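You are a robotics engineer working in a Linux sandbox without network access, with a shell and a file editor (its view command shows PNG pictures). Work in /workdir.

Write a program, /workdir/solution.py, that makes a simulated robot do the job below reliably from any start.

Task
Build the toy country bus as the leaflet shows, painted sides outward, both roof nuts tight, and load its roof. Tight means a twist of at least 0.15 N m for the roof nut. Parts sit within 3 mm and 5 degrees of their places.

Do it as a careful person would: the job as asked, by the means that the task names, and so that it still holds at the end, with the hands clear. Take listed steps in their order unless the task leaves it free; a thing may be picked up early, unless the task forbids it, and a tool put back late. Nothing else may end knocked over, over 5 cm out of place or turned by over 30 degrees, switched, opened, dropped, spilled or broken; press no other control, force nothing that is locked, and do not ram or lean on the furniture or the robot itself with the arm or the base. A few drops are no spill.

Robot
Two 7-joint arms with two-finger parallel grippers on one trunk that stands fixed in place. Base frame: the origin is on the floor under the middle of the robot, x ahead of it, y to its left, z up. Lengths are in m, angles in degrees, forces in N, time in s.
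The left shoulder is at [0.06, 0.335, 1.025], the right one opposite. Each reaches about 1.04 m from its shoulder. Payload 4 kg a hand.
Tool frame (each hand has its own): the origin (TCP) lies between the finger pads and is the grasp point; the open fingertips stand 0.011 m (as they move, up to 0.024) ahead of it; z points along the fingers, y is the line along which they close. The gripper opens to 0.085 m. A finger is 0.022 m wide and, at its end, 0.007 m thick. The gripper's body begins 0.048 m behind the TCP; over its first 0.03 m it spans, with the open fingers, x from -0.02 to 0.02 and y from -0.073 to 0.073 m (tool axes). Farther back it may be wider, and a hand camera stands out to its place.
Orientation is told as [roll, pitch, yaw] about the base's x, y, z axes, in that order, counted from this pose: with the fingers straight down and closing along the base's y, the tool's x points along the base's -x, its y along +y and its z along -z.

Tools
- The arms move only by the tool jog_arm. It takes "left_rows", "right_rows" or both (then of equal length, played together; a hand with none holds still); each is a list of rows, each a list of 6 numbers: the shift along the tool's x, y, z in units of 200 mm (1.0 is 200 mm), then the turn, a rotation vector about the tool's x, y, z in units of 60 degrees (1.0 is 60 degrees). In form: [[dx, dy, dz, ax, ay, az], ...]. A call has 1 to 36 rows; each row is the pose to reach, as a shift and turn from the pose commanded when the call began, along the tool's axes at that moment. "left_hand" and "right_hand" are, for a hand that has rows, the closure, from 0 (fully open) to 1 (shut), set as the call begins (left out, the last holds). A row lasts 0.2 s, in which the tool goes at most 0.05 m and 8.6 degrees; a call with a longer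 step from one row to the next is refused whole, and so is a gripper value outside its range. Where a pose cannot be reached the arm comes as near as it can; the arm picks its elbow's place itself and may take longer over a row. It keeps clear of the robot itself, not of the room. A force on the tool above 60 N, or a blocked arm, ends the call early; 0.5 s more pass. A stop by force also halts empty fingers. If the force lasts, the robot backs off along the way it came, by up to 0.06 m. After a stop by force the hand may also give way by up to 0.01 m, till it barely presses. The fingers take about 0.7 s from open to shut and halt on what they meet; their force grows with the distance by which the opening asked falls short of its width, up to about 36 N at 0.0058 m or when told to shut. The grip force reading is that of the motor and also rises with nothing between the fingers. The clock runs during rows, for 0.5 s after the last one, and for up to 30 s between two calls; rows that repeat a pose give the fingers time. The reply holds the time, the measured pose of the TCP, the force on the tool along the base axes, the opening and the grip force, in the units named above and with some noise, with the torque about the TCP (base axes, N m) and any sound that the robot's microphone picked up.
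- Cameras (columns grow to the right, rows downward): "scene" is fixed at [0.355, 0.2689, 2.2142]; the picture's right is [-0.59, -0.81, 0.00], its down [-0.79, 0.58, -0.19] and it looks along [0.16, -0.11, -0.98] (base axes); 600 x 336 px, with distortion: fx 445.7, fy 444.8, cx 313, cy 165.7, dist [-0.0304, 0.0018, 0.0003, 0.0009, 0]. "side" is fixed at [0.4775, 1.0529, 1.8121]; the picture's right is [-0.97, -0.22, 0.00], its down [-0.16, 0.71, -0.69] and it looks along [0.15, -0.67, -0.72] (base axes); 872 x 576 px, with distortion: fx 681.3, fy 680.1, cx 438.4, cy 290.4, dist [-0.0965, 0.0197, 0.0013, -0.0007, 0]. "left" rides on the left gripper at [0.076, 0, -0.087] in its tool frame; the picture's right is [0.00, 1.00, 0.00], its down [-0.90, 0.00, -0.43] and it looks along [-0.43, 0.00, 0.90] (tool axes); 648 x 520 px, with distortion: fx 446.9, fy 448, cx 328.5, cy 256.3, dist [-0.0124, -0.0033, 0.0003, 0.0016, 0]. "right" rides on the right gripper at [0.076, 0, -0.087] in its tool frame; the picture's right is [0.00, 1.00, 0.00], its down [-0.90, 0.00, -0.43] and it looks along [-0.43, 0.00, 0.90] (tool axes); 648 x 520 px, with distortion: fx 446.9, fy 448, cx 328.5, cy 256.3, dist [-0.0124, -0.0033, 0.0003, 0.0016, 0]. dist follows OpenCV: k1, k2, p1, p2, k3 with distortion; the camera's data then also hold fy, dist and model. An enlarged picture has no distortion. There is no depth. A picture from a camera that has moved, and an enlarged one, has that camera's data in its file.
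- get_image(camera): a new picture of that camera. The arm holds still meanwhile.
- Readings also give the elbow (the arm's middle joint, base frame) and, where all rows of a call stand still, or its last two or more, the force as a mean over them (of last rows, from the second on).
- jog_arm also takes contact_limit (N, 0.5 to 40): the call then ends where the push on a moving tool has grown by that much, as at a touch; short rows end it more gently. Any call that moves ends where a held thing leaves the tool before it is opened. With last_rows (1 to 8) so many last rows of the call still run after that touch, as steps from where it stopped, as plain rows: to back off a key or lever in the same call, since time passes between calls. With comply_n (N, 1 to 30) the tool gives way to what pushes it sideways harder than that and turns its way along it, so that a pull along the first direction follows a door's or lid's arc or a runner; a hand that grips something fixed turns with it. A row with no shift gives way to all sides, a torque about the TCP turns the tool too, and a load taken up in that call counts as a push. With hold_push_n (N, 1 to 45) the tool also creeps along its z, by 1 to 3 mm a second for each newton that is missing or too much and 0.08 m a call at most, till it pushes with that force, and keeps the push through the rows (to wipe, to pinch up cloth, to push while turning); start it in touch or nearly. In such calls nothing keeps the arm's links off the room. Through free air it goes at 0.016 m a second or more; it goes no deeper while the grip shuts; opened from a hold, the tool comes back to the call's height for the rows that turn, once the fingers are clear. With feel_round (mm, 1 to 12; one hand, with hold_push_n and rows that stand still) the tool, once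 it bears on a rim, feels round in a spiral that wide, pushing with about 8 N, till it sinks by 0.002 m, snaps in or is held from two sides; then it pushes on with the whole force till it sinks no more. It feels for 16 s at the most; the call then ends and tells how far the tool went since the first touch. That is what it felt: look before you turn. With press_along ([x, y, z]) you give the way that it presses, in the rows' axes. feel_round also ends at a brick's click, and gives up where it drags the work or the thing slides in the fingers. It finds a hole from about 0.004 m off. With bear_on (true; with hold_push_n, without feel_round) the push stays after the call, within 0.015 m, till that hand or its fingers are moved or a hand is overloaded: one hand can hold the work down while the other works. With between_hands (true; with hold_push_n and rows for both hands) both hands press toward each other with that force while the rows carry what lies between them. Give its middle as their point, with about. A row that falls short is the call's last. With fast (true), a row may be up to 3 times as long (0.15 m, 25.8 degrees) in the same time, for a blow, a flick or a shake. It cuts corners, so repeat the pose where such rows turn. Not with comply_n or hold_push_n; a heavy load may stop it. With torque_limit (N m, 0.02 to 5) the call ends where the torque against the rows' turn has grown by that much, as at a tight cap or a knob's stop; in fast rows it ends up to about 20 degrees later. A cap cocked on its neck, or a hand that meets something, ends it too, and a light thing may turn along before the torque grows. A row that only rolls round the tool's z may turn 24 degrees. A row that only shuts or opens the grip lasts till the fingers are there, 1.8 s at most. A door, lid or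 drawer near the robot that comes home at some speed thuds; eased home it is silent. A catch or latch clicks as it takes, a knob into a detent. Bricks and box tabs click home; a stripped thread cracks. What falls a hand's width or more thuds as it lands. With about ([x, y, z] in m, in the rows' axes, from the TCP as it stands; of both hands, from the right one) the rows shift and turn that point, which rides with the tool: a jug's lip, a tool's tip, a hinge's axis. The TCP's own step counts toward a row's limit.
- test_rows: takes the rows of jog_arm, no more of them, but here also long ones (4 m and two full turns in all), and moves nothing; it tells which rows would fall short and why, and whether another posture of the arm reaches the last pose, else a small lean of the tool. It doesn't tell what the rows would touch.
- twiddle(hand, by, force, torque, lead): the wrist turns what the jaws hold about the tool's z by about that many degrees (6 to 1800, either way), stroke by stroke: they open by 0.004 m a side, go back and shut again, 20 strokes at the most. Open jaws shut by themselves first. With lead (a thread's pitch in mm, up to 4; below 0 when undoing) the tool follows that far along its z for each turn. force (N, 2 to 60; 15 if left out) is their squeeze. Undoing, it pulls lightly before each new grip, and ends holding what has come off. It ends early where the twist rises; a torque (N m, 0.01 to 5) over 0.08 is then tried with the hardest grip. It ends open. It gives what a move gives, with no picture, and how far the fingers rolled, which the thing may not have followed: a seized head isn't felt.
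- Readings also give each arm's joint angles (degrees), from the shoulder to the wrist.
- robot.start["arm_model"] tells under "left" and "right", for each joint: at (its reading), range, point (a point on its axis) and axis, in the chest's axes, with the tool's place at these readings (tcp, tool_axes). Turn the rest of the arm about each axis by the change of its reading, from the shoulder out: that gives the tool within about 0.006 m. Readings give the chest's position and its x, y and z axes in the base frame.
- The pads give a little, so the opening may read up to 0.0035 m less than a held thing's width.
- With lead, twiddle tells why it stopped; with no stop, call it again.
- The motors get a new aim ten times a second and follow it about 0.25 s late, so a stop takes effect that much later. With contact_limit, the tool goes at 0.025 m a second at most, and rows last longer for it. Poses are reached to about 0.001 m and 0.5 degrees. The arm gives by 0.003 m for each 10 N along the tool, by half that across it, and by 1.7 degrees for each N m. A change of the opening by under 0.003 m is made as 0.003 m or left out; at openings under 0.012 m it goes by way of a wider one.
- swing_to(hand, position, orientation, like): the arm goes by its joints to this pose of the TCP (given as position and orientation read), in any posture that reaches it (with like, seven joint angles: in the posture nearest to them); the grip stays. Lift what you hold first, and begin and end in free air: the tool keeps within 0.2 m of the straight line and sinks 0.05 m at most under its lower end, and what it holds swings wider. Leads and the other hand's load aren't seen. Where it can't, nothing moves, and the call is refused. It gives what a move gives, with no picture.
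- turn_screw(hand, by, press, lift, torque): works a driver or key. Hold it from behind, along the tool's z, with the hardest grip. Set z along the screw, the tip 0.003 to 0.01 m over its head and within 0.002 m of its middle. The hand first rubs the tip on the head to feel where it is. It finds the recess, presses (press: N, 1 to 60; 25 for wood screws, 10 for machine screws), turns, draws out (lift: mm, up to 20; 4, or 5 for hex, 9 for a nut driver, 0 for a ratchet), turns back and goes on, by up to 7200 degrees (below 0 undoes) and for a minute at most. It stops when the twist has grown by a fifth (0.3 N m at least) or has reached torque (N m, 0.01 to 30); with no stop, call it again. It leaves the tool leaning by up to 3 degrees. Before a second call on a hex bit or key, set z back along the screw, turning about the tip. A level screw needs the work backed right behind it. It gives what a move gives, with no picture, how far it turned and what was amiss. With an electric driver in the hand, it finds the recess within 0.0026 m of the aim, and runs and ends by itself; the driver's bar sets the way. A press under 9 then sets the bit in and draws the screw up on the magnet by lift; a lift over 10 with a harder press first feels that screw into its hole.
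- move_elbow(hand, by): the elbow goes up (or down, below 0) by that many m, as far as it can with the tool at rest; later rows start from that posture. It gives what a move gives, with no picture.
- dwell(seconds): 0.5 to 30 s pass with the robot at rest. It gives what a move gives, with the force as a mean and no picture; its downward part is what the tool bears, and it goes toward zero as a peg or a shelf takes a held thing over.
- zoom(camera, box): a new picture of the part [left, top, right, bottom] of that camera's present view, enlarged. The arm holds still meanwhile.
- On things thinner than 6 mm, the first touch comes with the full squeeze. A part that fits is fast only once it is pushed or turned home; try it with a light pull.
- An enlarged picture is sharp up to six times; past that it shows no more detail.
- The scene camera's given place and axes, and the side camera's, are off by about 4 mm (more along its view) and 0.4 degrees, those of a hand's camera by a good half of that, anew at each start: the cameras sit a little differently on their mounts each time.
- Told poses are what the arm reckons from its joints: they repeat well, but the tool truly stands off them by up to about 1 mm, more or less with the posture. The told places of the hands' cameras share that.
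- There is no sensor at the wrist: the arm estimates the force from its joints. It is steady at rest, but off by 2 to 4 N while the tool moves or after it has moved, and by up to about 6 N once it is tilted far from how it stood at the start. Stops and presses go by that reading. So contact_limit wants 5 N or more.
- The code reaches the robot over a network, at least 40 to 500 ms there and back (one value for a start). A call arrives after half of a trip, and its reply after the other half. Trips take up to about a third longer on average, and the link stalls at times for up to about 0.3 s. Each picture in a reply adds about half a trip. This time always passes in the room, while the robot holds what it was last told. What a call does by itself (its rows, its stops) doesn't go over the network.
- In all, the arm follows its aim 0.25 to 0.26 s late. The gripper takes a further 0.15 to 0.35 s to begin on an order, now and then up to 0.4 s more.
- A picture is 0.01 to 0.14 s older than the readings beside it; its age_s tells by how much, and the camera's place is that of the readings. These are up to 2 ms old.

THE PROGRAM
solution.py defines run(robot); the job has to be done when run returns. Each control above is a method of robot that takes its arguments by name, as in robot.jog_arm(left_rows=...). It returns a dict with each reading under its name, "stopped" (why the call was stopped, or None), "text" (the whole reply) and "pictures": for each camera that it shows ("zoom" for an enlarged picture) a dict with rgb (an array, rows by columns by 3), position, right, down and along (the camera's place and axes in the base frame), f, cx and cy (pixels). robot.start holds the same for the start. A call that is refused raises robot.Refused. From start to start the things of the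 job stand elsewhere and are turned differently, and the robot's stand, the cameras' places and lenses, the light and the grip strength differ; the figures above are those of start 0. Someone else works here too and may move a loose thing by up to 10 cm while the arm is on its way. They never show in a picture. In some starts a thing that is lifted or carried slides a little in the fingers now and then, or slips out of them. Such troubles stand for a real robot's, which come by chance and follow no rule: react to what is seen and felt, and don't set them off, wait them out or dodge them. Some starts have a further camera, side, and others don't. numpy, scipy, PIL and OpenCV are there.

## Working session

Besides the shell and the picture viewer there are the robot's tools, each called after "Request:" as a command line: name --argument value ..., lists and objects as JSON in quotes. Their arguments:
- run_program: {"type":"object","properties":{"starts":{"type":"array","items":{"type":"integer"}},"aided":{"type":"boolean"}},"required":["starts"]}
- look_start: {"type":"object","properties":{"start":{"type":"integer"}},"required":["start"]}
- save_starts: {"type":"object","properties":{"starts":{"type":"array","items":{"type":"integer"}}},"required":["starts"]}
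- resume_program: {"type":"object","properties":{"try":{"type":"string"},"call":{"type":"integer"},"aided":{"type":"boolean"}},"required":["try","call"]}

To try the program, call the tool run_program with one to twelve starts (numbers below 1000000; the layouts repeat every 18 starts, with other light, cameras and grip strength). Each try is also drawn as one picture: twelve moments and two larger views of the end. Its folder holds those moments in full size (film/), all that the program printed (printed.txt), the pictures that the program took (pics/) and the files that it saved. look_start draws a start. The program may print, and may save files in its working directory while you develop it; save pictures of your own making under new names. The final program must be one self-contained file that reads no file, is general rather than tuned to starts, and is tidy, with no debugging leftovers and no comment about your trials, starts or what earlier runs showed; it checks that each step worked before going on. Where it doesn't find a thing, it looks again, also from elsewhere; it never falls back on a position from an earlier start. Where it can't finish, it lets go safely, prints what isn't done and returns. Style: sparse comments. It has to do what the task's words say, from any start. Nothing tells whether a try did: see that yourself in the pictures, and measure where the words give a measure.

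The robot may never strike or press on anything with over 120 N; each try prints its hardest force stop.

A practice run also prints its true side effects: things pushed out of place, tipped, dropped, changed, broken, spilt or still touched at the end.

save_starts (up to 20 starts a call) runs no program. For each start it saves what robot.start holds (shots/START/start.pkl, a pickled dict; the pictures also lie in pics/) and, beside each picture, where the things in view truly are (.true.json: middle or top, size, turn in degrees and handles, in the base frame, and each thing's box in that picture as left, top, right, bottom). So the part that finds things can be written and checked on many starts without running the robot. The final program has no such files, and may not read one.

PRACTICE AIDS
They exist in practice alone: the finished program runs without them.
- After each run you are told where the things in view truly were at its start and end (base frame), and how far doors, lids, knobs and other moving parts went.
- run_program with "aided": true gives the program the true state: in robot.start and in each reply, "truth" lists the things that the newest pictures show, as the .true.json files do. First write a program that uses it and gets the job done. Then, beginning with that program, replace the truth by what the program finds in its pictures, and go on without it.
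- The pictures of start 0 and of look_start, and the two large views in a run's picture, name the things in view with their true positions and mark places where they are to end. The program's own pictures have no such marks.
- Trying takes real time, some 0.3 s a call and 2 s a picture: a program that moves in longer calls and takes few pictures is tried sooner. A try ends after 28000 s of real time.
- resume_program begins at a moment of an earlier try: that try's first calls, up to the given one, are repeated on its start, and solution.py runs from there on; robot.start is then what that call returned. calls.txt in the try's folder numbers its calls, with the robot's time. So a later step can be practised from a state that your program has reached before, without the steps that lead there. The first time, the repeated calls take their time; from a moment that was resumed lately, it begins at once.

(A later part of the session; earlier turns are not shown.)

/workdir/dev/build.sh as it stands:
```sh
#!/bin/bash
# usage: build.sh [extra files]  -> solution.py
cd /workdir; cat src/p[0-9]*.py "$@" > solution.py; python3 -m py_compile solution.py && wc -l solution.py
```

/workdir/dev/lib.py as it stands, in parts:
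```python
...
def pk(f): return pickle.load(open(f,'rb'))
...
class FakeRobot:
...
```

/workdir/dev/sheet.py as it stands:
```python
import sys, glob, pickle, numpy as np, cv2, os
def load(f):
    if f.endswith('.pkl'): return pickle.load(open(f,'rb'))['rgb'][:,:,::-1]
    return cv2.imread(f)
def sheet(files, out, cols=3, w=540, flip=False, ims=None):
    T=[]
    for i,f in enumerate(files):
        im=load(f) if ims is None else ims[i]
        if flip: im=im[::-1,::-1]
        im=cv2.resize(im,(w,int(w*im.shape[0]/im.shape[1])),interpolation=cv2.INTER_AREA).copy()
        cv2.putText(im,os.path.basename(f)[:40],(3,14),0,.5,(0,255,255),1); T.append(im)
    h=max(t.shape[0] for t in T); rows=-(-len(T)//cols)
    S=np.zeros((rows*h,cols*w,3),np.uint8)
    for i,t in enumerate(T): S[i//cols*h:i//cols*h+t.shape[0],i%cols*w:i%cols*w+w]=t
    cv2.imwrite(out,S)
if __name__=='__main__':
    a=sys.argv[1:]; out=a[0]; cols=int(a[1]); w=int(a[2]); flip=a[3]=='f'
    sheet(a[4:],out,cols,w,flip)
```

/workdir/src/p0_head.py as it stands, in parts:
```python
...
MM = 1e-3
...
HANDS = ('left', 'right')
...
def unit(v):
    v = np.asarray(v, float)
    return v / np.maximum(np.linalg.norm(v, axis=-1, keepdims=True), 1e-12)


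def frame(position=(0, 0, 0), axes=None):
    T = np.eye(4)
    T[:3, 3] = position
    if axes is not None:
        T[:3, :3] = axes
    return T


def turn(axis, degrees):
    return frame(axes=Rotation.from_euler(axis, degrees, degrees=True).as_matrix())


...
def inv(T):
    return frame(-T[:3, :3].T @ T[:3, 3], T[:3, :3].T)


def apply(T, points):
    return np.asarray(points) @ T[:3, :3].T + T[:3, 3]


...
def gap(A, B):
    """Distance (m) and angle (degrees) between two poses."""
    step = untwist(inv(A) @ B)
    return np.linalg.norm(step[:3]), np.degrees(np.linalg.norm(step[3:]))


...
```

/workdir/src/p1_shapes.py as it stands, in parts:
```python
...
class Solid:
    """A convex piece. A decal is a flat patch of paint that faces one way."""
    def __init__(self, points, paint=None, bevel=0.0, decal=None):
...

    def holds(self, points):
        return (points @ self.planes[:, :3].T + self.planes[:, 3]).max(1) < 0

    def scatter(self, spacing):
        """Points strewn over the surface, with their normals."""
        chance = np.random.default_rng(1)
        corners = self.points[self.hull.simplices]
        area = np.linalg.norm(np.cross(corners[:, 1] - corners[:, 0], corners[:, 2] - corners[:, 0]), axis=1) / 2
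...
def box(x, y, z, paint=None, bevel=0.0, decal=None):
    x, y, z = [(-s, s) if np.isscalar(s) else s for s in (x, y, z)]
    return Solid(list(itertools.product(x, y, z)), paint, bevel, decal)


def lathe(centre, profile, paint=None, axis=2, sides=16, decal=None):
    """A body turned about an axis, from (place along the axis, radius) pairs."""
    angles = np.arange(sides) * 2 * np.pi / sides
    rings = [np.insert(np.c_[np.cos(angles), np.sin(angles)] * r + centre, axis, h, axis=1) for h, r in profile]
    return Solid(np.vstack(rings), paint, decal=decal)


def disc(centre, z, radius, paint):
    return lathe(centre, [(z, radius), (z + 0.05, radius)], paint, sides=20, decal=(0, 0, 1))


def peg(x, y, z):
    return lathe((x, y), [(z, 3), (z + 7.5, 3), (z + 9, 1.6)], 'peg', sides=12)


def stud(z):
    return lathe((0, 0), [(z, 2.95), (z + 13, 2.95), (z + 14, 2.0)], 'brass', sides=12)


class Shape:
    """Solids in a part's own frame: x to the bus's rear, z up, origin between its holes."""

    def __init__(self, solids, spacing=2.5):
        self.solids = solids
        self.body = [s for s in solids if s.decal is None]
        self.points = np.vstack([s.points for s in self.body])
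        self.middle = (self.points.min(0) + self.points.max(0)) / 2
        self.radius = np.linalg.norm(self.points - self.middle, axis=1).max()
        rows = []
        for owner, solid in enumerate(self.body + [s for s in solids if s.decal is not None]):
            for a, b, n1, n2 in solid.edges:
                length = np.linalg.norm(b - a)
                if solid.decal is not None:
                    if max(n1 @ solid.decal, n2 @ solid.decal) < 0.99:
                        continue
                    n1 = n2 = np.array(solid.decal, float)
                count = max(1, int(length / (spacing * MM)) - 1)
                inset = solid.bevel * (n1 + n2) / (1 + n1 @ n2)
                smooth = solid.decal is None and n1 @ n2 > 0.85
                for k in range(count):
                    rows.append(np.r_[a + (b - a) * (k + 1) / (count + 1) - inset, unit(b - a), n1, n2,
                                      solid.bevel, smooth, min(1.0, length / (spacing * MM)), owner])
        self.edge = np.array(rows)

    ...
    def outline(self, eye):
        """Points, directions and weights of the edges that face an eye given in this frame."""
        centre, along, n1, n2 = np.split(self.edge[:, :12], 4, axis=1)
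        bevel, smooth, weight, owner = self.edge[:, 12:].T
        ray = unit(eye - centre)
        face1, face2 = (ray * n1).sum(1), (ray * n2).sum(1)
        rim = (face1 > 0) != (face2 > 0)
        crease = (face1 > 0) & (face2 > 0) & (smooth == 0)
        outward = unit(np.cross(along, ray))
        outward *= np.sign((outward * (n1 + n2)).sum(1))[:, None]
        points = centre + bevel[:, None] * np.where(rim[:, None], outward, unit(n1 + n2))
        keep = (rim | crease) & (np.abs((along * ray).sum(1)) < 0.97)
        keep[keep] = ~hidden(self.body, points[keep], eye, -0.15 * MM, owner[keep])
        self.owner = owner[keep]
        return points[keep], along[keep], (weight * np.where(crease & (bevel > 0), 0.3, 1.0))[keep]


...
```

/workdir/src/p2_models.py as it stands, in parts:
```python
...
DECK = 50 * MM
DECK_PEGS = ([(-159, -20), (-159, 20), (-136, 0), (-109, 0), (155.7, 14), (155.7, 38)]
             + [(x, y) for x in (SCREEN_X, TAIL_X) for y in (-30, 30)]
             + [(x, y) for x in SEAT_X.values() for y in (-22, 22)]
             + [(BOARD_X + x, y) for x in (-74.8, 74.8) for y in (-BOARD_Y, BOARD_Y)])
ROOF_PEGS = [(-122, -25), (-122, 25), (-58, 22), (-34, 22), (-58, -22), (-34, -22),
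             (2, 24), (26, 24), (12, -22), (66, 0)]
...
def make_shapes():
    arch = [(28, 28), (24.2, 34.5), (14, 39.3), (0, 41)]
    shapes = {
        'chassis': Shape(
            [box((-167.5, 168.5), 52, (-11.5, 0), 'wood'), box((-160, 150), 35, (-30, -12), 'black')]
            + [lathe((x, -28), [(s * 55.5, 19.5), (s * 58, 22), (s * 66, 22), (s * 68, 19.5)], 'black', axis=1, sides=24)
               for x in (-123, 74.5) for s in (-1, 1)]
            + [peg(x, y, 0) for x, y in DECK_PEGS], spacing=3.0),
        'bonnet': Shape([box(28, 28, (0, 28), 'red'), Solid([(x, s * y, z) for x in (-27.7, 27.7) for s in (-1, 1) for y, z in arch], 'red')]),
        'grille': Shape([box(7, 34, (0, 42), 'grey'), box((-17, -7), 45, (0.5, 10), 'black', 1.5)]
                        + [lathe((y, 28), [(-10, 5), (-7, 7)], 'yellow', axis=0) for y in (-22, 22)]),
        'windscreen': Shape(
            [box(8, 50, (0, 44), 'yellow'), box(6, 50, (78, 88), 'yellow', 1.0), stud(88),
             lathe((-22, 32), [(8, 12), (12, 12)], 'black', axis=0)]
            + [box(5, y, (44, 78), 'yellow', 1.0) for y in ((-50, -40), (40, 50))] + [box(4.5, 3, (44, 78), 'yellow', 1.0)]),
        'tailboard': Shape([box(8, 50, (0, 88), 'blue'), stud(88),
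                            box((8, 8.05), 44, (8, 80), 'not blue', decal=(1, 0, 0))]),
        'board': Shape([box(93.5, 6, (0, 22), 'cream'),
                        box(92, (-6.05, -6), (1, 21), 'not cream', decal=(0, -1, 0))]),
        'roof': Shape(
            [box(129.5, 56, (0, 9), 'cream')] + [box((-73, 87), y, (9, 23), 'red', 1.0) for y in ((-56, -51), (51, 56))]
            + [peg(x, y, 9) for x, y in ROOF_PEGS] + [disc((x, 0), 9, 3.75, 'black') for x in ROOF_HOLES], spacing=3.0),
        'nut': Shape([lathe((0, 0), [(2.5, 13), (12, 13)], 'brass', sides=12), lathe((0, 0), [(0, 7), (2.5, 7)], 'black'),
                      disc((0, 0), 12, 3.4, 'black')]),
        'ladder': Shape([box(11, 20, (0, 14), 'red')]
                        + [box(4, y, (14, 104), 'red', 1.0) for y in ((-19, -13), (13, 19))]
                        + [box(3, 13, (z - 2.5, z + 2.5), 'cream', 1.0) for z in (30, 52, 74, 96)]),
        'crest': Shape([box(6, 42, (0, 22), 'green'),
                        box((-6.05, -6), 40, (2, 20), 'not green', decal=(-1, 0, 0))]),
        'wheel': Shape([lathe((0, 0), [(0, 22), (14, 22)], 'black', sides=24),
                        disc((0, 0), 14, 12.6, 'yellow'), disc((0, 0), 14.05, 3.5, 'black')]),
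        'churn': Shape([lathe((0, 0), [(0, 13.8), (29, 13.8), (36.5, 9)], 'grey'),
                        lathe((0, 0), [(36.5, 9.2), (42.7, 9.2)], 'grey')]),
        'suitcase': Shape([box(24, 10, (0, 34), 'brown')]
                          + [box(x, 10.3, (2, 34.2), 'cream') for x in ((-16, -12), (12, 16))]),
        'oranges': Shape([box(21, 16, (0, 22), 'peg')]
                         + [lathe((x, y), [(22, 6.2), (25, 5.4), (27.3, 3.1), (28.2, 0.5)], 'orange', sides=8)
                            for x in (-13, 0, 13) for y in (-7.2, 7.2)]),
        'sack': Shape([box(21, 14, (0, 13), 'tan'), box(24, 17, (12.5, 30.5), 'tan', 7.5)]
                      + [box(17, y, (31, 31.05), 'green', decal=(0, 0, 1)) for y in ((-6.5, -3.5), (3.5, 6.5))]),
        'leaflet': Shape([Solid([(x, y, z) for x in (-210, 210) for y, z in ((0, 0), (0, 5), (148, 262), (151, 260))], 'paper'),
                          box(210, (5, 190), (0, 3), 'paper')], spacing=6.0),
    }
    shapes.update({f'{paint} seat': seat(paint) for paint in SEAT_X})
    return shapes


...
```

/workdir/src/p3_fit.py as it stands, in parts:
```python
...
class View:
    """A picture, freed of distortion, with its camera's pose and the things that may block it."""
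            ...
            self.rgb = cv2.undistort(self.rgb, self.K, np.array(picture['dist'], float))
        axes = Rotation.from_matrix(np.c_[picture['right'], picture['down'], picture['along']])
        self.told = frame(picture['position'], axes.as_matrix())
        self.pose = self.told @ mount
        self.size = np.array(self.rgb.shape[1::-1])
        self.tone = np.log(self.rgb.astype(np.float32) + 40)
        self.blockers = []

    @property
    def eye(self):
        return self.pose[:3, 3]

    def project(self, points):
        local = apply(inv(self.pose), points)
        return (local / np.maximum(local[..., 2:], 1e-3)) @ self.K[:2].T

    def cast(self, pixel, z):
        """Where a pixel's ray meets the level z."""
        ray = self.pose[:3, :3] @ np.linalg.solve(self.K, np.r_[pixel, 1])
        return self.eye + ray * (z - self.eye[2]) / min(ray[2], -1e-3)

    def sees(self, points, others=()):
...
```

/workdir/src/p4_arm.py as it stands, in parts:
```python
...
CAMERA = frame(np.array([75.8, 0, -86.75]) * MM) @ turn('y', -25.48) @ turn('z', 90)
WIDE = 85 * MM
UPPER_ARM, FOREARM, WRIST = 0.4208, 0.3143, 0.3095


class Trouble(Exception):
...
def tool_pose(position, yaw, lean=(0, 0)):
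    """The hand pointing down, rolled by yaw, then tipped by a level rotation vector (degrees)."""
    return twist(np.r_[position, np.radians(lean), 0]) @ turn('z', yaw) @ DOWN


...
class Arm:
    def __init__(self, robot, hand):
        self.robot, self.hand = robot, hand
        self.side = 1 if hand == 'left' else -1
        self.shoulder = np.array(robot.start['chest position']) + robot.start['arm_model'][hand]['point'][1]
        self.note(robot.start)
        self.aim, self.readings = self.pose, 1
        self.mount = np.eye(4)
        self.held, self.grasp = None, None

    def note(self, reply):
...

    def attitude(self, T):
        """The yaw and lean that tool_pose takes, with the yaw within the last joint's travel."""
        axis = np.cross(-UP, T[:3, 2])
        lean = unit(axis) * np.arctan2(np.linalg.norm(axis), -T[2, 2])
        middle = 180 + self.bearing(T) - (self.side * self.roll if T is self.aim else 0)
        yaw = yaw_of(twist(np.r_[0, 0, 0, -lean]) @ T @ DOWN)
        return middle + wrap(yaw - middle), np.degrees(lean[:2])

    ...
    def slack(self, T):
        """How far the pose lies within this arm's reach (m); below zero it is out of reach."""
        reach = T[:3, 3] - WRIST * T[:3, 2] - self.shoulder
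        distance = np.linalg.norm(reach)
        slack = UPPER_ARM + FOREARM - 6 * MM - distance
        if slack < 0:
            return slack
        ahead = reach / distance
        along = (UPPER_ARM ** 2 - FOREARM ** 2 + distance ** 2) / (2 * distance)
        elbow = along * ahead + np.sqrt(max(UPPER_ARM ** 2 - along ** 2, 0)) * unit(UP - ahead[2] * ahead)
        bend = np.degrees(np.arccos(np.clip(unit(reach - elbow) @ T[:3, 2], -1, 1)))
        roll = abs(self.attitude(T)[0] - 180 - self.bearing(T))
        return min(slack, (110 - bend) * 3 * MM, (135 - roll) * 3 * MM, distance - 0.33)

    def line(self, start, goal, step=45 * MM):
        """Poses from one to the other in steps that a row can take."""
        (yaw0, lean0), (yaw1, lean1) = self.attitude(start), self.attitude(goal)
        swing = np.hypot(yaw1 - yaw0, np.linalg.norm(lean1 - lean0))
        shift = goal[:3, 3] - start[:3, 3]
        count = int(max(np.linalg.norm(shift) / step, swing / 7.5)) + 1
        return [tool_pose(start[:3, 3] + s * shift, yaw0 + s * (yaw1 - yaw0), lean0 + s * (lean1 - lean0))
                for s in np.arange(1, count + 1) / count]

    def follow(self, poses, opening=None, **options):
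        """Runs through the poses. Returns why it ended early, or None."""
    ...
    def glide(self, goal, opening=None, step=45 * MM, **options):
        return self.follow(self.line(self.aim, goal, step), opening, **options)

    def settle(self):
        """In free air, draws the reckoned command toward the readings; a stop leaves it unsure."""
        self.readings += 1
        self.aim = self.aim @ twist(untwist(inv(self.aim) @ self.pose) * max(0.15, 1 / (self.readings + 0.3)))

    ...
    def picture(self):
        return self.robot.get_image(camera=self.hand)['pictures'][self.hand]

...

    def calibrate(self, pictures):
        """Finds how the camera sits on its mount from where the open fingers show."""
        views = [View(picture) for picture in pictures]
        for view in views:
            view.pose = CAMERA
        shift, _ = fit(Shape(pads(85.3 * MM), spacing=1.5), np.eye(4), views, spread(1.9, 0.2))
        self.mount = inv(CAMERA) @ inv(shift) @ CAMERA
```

```bash
cd /workdir/dev; python3 - <<'E'
s=open('/workdir/src/p2_models.py').read()
s=s.replace("[(z, 2.95), (z + 13, 2.95), (z + 14, 2.0)]","XX")
s=s.replace("[box(129.5, 56, (0, 9), 'cream')] + [box((-73, 87), y, (9, 23), 'red', 1.0) for y in ((-56, -51), (51, 56))]","[box((-130, 129.4), 56, (0, 8.5), 'cream')] + [box((-72.7, 86.7), y, (8.5, 22.6), 'red', 1.0) for y in ((-55.7, -49.6), (49.6, 55.7))]")
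s=s.replace("[peg(x, y, 9) for x, y in ROOF_PEGS] + [disc((x, 0), 9, 3.75","[peg(x, y, 8.5) for x, y in ROOF_PEGS] + [disc((x, 0), 8.5, 3.7")
s=s.replace("(-159, -20), (-159, 20), (-136, 0), (-109, 0), (155.7, 14), (155.7, 38)","(-158.6, -20), (-158.6, 20), (-135.6, 0), (-108.6, 0), (155.5, 14), (155.5, 38)")
s=s.replace("(-74.8, 74.8)","(-74.5, 74.5)").replace("box((-167.5, 168.5), 52, (-11.5, 0), 'wood')","box((-167.2, 168.2), 52, (-11.5, 0), 'wood')")
open('/workdir/src/p2_models.py','w').write(s)
s=open('/workdir/src/p1_shapes.py').read()
s=s.replace("[(z, 2.95), (z + 13, 2.95), (z + 14, 2.0)]","[(z, 2.95), (z + 15, 2.95), (z + 16, 2.0)]")
open('/workdir/src/p1_shapes.py','w').write(s)
E
timeout 500 python3 bundle.py windscreen tailboard grille 2>&1 | tail -22
```

```text
mount [-0.55 -1.29  1.62] [ 0.065 -0.028 -0.045]
E0 [-0.09 -0.08 -0.17] [-0.021 -0.011  0.027]
E1 [ 0.01 -0.01  0.22] [0.086 0.061 0.018]
E2 [0.06 0.04 0.02] [-0.062 -0.052 -0.047]
== windscreen [0.5978 0.4618 0.74  ] -77.4
  yellow    -7.9    8.0    -49.8   49.7      0.0   43.8 
  yellow    -6.0    6.0    -50.3   50.1     78.4   88.2 
  brass     -3.0    3.0     -3.2    2.8     88.7  104.3 
  black      8.2   12.2    -34.1  -10.2     19.2   43.7 
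  yellow    -5.0    5.1    -50.0  -40.1     43.1   78.0?
  yellow    -4.9    4.6     40.0   50.6     43.5   78.0?
  yellow    -4.8    4.6     -3.1    3.6     43.5   78.0?
== tailboard [0.5927 0.3851 0.74  ] -93.8
  blue      -7.7    7.8    -49.9   49.6     -0.0   88.4 
  brass     -3.1    3.0     -2.9    2.6     90.4  104.5 
  not blue    8.0?   8.0    -43.9   44.6      7.7?  80.7?
== grille [0.5894 0.5084 0.74  ] -86.2
  grey      -7.4    6.5    -33.7   33.9      0.0   41.9 
  black    -17.1   -7.5    -44.7   44.3      0.7   10.0 
  yellow    -9.6   -6.8?   -29.3? -15.5?    21.0?  34.6?
  yellow    -9.4   -6.7?    15.8?  29.2?    21.4?  35.0?
```

View /workdir/v/a.png

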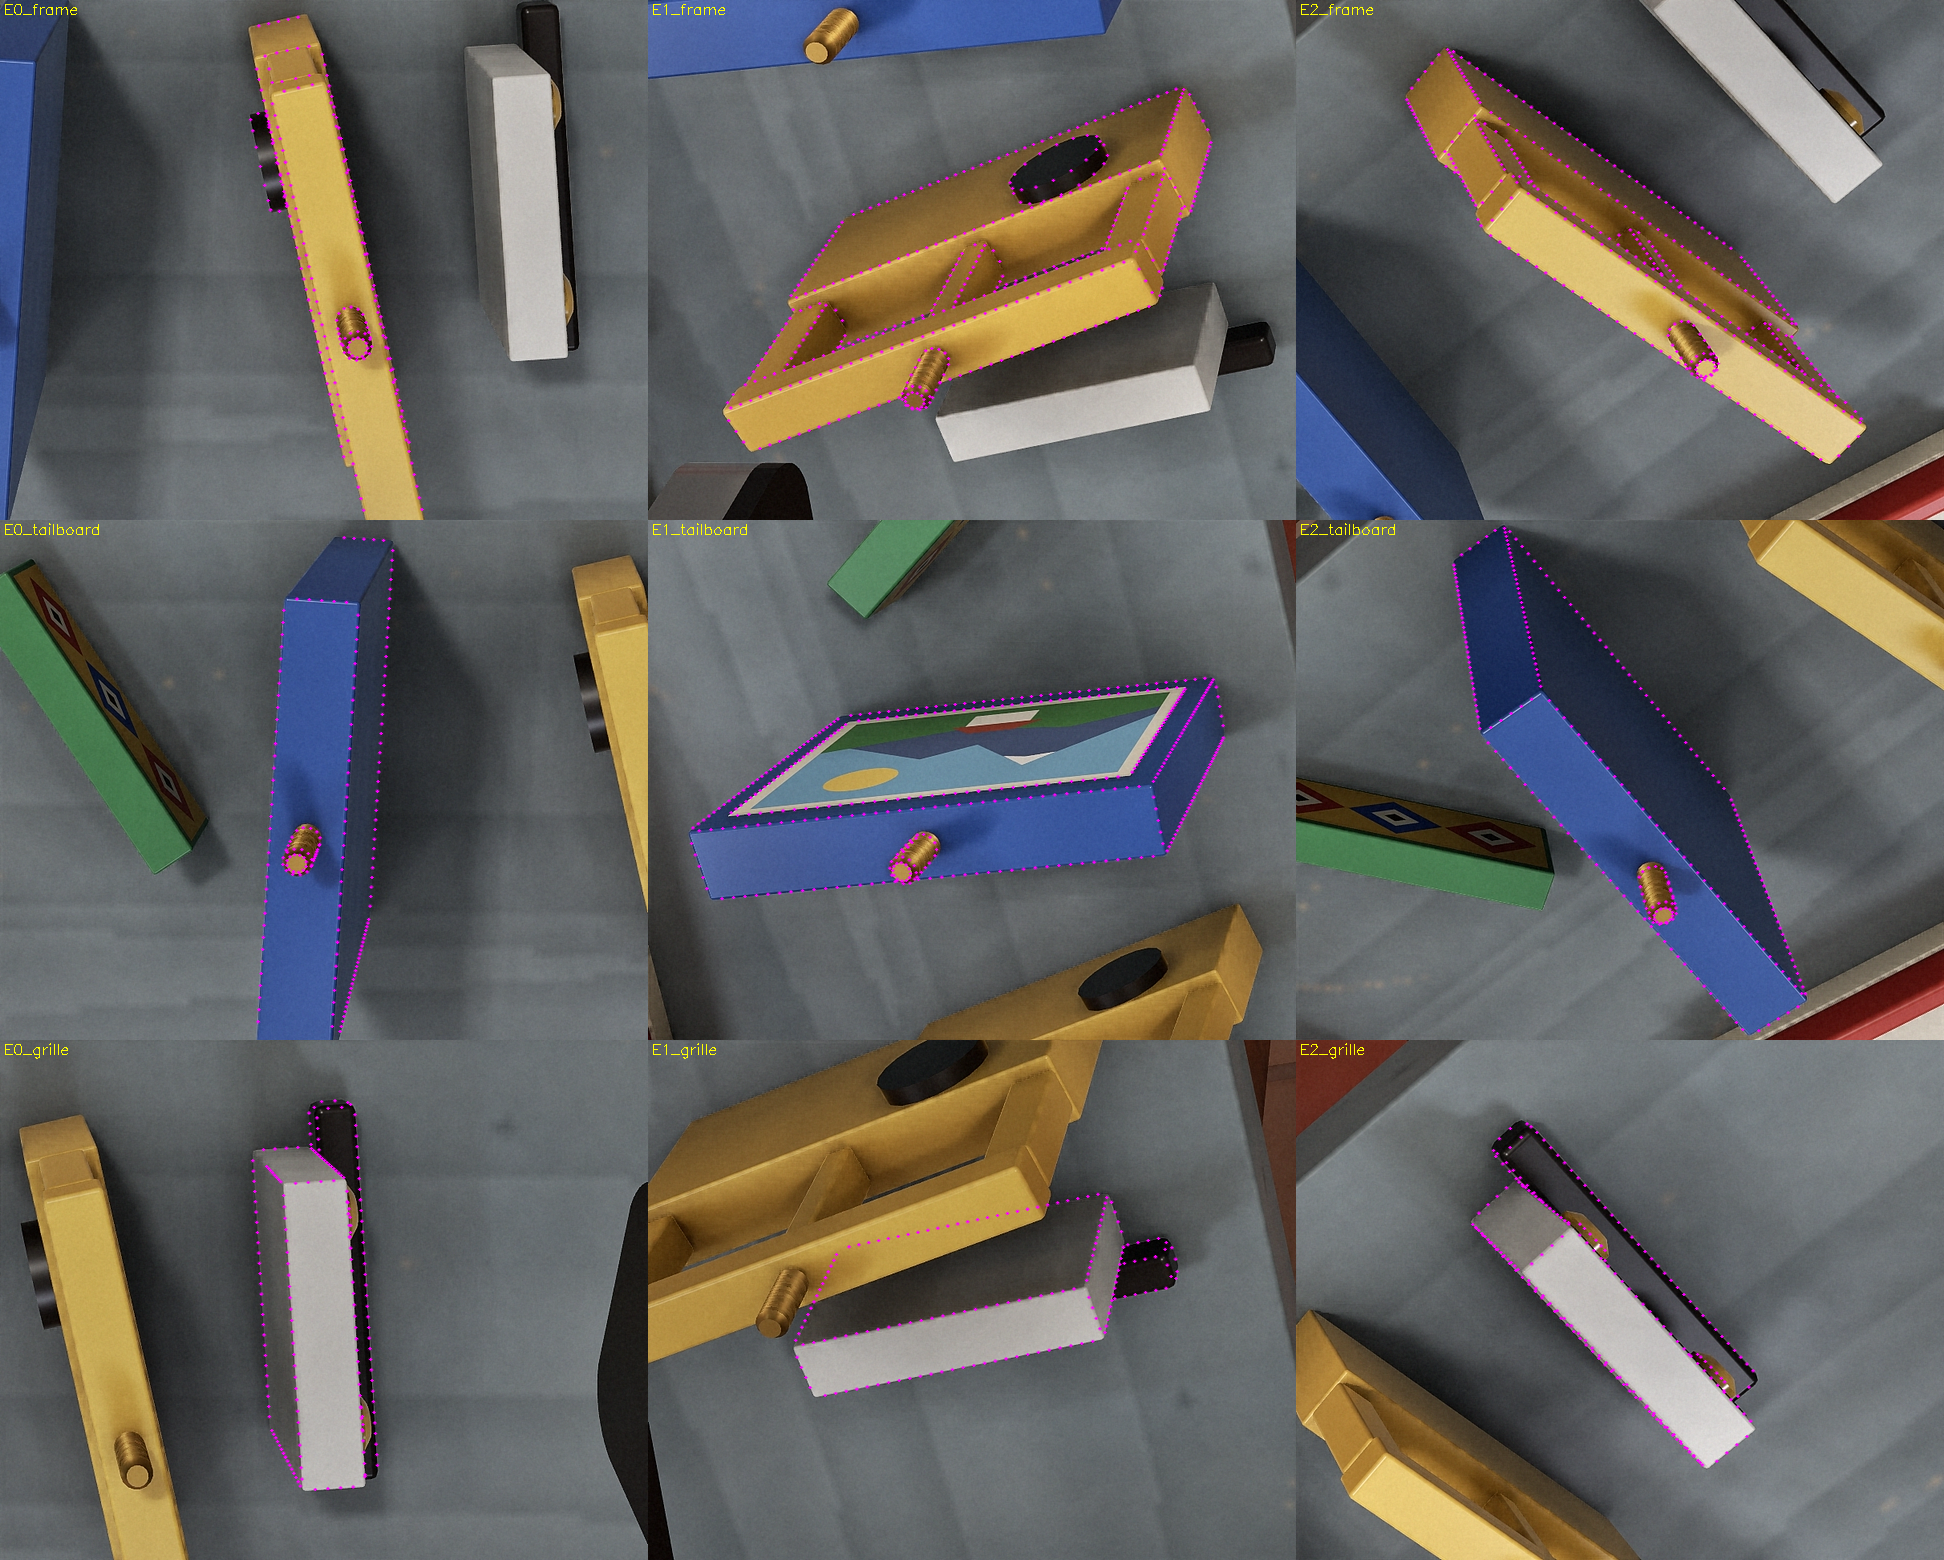

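```bash
cd /workdir/dev; cat > t6.py <<'E'
from lib import *
ims=[]
for i in range(18):
    s=pk(f'/workdir/shots/{i}/start.pkl'); v=View(s['pictures']['scene'])
    xs=np.arange(0.4,1.4,0.002); ys=np.arange(0.8,-0.8,-0.002)
    G=np.stack(np.meshgrid(xs[::-1],ys,[0.74],indexing='ij'),-1)[:,:,0]
    im=cv2.remap(v.rgb[:,:,::-1].copy(),v.project(G).astype(np.float32),None,cv2.INTER_LINEAR)
    for x in (0.52,1.22): cv2.line(im,(0,int((1.398-x)/0.002)),(800,int((1.398-x)/0.002)),(0,255,0))
    for y in (-0.47,0.62): cv2.line(im,(int((0.8-y)/0.002),0),(int((0.8-y)/0.002),500),(0,255,0))
    ims.append(cv2.resize(im,(480,300),interpolation=cv2.INTER_AREA))
cv2.imwrite('/workdir/v/a.png',np.vstack([np.hstack(ims[i:i+4]) for i in (0,4,8,12)]))
E
python3 t6.py
```

```text
(no output)
```

View /workdir/v/a.png

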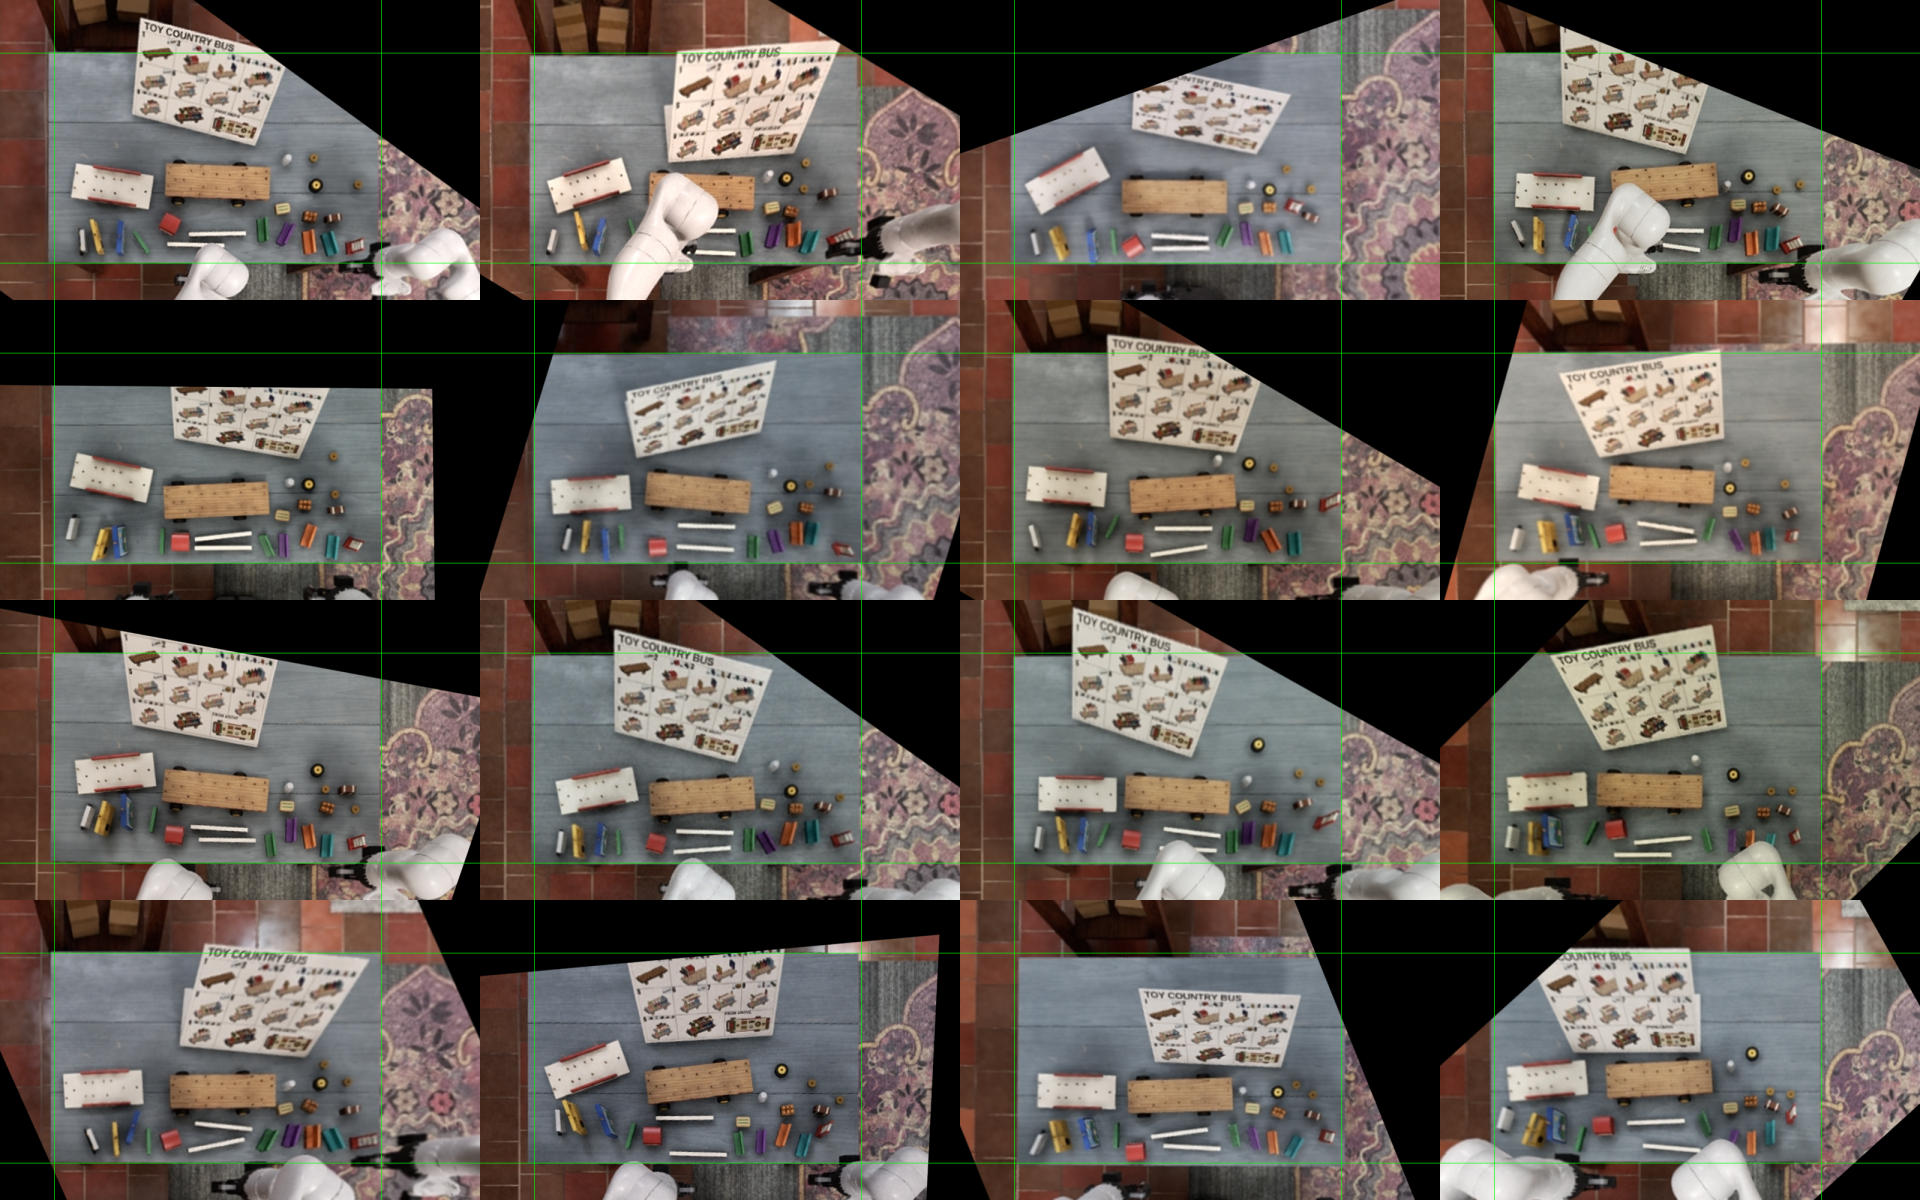

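```bash
cd /workdir; python3 - <<'E'
s=open('src/p1_shapes.py').read()
s=s.replace("angles = np.arange(sides) * 2 * np.pi / sides","angles = (np.arange(sides) + 0.5) * 2 * np.pi / sides")
s=s.replace("        self.owner = owner[keep]\n","")
s=s.replace('''    def __init__(self, solids, spacing=2.5):
        self.solids = solids
''','''    def __init__(self, solids, spacing=2.5, mark=None):
        self.solids, self.mark = solids, mark
''')
s=s.replace('''    """Solids in a part's own frame: x to the bus's rear, z up, origin between its holes."""''','''    """Solids in a part's own frame: x to the bus's rear, z up, origin between its holes.

    mark is the paint that tells the part's front from its back."""''')
s=s.replace('''    def holds(self, points):
        return (points @ self.planes[:, :3].T + self.planes[:, 3]).max(1) < 0
''','''    def holds(self, points):
        return (points @ self.planes[:, :3].T + self.planes[:, 3]).max(-1) < 0

    def moved(self, T):
        return Solid(apply(T, self.points) / MM, self.paint, self.bevel / MM,
                     None if self.decal is None else T[:3, :3] @ self.decal)
''')
open('src/p1_shapes.py','w').write(s)
s=open('src/p2_models.py').read()
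s=s.replace("""[box(4.5, 3, (44, 78), 'yellow', 1.0)]),""","""[box(4.5, 3, (44, 78), 'yellow', 1.0)],
            mark='black'),""")
s=s.replace("""'not blue', decal=(1, 0, 0))]),""","""'not blue', decal=(1, 0, 0))], mark='not blue'),""")
s=s.replace("""'not cream', decal=(0, -1, 0))]),""","""'not cream', decal=(0, -1, 0))], mark='not cream'),""")
s=s.replace("""'not green', decal=(-1, 0, 0))]),""","""'not green', decal=(-1, 0, 0))], mark='not green'),""")
s=s.replace("""        'leaflet': Shape(""","""        'table': Shape([box(350, 550, (-30, 0), 'table')], spacing=8.0),
        'leaflet': Shape(""")
open('src/p2_models.py','w').write(s)

s=open('src/p4_arm.py').read()
s=s.replace('''        self.mount = np.eye(4)
        self.held, self.grasp = None, None
''','''        self.mount, self.bias = np.eye(4), np.eye(4)
        self.held, self.grasp = None, None
''')
s=s.replace('''    def attitude(self, T):''','''    @property
    def tool(self):
        """The tool's pose as the camera's data tell it, which differs a little from the readings."""
        return self.pose @ self.bias

    def attitude(self, T):''')
s=s.replace('''    def line(self, start, goal, step=45 * MM):''','''    def within(self, T):
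        """The pose, drawn level toward the shoulder if it is too far off."""
        reach = T[:3, 3] - WRIST * T[:3, 2] - self.shoulder
        level = np.sqrt(max(STRETCH ** 2 - reach[2] ** 2, 0))
        return frame(unit(reach * (1, 1, 0)) * min(0, level - np.hypot(*reach[:2]))) @ T

    def viewpoint(self, eye, target):
        """The easiest pose that puts the camera at eye, looking at the target."""
        along = unit(np.subtract(target, eye))
        right = unit(np.cross(along, (1, 0, 0.01)))
        camera = frame(eye, np.c_[right, np.cross(along, right), along])
        poses = [camera @ turn('z', roll) @ inv(CAMERA) for roll in range(0, 360, 15)]
        return max(poses, key=lambda T: min(self.slack(T), 30 * MM) + 0.02 * (T[0, 0] - T[2, 2]))

    def line(self, start, goal, step=45 * MM):''')
s=s.replace("slack = UPPER_ARM + FOREARM - 6 * MM - distance","slack = STRETCH - distance")
s=s.replace("UPPER_ARM, FOREARM, WRIST = 0.4208, 0.3143, 0.3095\n","UPPER_ARM, FOREARM, WRIST = 0.4208, 0.3143, 0.3095\nSTRETCH = UPPER_ARM + FOREARM - 5 * MM\n")
s=s.replace("""        return self.follow(self.line(self.aim, goal, step), opening, **options)""","""        poses = self.line(self.aim, goal @ inv(self.bias), step)
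        return self.follow([self.within(T) for T in poses], opening, **options)""")
s=s.replace('''    def calibrate(self, pictures):''','''    def look(self):
        view = self.view(self.picture())
        self.bias = inv(self.pose) @ view.tool
        return view

    def calibrate(self, pictures):''')
open('src/p4_arm.py','w').write(s)
E
cat > dev/e7.py <<'E'


import pickle
def run(robot):
    arms={h:Arm(robot,h) for h in HANDS}; rec=[]
    L=0.74
    for h,ys in (('left',(0.1,0.3,0.5)),('right',(0.0,-0.17,-0.34))):
        a=arms[h]
        for eye,tg in [((0.43,ys[0]+0.1*a.side,1.1),(0.78,ys[0],L))]+[((0.71,y,1.15),(0.71,y,L)) for y in ys]:
            T=a.viewpoint(eye,tg); r=a.glide(T); a.settle()
            rec.append((h,a.picture(),a.pose))
            if r or gap(T,a.pose)[0]>0.002: print(h,eye,r,round(a.slack(T),3),gap(T,a.pose))
        a.glide(tool_pose((0.42,0.55*a.side,1.03),180,(0,-15)))
    rec.append(('scene',robot.get_image(camera='scene')['pictures']['scene'],None))
    pickle.dump(rec,open('survey.pkl','wb'))
E
dev/build.sh dev/e7.py; cd dev; python3 - <<'E'
from lib import *
r=FakeRobot(2)
for h,ys in (('left',(0.1,0.3,0.5)),('right',(0.0,-0.17,-0.34))):
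    a=Arm(r,h); print(h,a.pose[:3,3],a.attitude(a.aim),a.roll)
    for eye,tg in [((0.43,ys[0]+0.1*a.side,1.1),(0.78,ys[0],0.74))]+[((0.71,y,1.15),(0.71,y,0.74)) for y in ys]:
        T=a.viewpoint(eye,tg); print(T[:3,3].round(3),a.attitude(T),round(a.slack(T),3))
for i in range(18):
    r=FakeRobot(i); print(i,[(np.round(r.start[h+'_position'],2).tolist(),round(Arm(r,h).attitude(Arm(r,h).pose)[0])) for h in HANDS])
E
```

```text
714 solution.py
left [0.5213 0.1542 1.0257] (np.float64(0.0), array([ 0. , -0.1])) 143.4
[0.494 0.15  1.019] (np.float64(256.7788735799928), array([ 14.75983701, -51.65381762])) 0.017
[0.679 0.1   1.039] (np.float64(180.0), array([-5.65769653e-15, -2.54800000e+01])) 0.115
[0.679 0.3   1.039] (np.float64(180.0), array([-5.65769653e-15, -2.54800000e+01])) 0.161
[0.679 0.5   1.039] (np.float64(180.0), array([-5.65769653e-15, -2.54800000e+01])) 0.139
right [ 0.3008 -0.5804  1.073 ] (np.float64(0.0), array([-0.1, -0. ])) -134.0
[ 0.486 -0.059  1.008] (np.float64(135.02160304474347), array([ -6.94874446, -63.12668151])) 0.033
[0.679 0.    1.039] (np.float64(180.0), array([-5.65769653e-15, -2.54800000e+01])) 0.069
[ 0.679 -0.17   1.039] (np.float64(180.0), array([-5.65769653e-15, -2.54800000e+01])) 0.136
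[ 0.679 -0.34   1.039] (np.float64(180.0), array([-5.65769653e-15, -2.54800000e+01])) 0.159
0 [([0.43, 0.15, 1.09], 0), ([0.47, -0.27, 1.04], 360)]
1 [([0.5, 0.22, 1.01], 0), ([0.49, -0.24, 1.03], 360)]
2 [([0.52, 0.15, 1.03], 0), ([0.3, -0.58, 1.07], 0)]
3 [([0.51, 0.18, 1.02], 0), ([0.43, -0.16, 1.11], 360)]
4 [([0.49, 0.23, 1.04], 0), ([0.5, -0.2, 1.04], 360)]
5 [([0.51, 0.18, 1.02], 0), ([0.49, -0.24, 1.02], 360)]
6 [([0.42, 0.19, 1.11], 0), ([0.41, -0.21, 1.11], 360)]
7 [([0.49, 0.23, 1.01], 0), ([0.4, -0.23, 1.11], 360)]
8 [([0.44, 0.14, 1.05], 0), ([0.48, -0.26, 1.04], 360)]
9 [([0.44, 0.12, 1.04], 0), ([0.41, -0.21, 1.08], 360)]
10 [([0.43, 0.15, 1.08], 0), ([0.42, -0.19, 1.08], 360)]
11 [([0.43, 0.16, 1.1], 0), ([0.5, -0.22, 1.01], 360)]
12 [([0.44, 0.12, 1.05], 0), ([0.5, -0.21, 1.05], 360)]
13 [([0.44, 0.13, 1.04], 0), ([0.46, -0.28, 1.03], 360)]
14 [([0.51, 0.19, 1.02], 0), ([0.47, -0.28, 1.08], 360)]
15 [([0.44, 0.15, 1.1], 0), ([0.43, -0.15, 1.09], 360)]
16 [([0.5, 0.22, 1.06], 0), ([0.42, -0.19, 1.1], 360)]
17 [([0.43, 0.17, 1.06], 0), ([0.47, -0.27, 1.05], 360)]
```

```bash
cd /workdir; sed -i 's/+ 0.02 \* (T\[0, 0\] - T\[2, 2\]))/+ 0.002 * T[0, 0] - 0.03 * T[2, 2])/' src/p4_arm.py; dev/build.sh dev/e7.py; cd dev; python3 - <<'E'
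from lib import *
r=FakeRobot(2)
for h,ys in (('left',(0.1,0.3,0.5)),('right',(0.0,-0.17,-0.34))):
    a=Arm(r,h)
    for eye,tg in [((0.43,ys[0]+0.1*a.side,1.1),(0.78,ys[0],0.74))]+[((0.71,y,1.15),(0.71,y,0.74)) for y in ys[:1]]:
        T=a.viewpoint(eye,tg); print(T[:3,3].round(3),a.attitude(T),round(a.slack(T),3))
E
```

```text
714 solution.py
[0.494 0.15  1.019] (np.float64(256.7788735799928), array([ 14.75983701, -51.65381762])) 0.017
[0.679 0.1   1.039] (np.float64(180.0), array([-5.65769653e-15, -2.54800000e+01])) 0.115
[ 0.517 -0.107  1.025] (np.float64(304.5786107007742), array([ 36.95720213, -29.55736794])) 0.055
[0.679 0.    1.039] (np.float64(180.0), array([-5.65769653e-15, -2.54800000e+01])) 0.069
```

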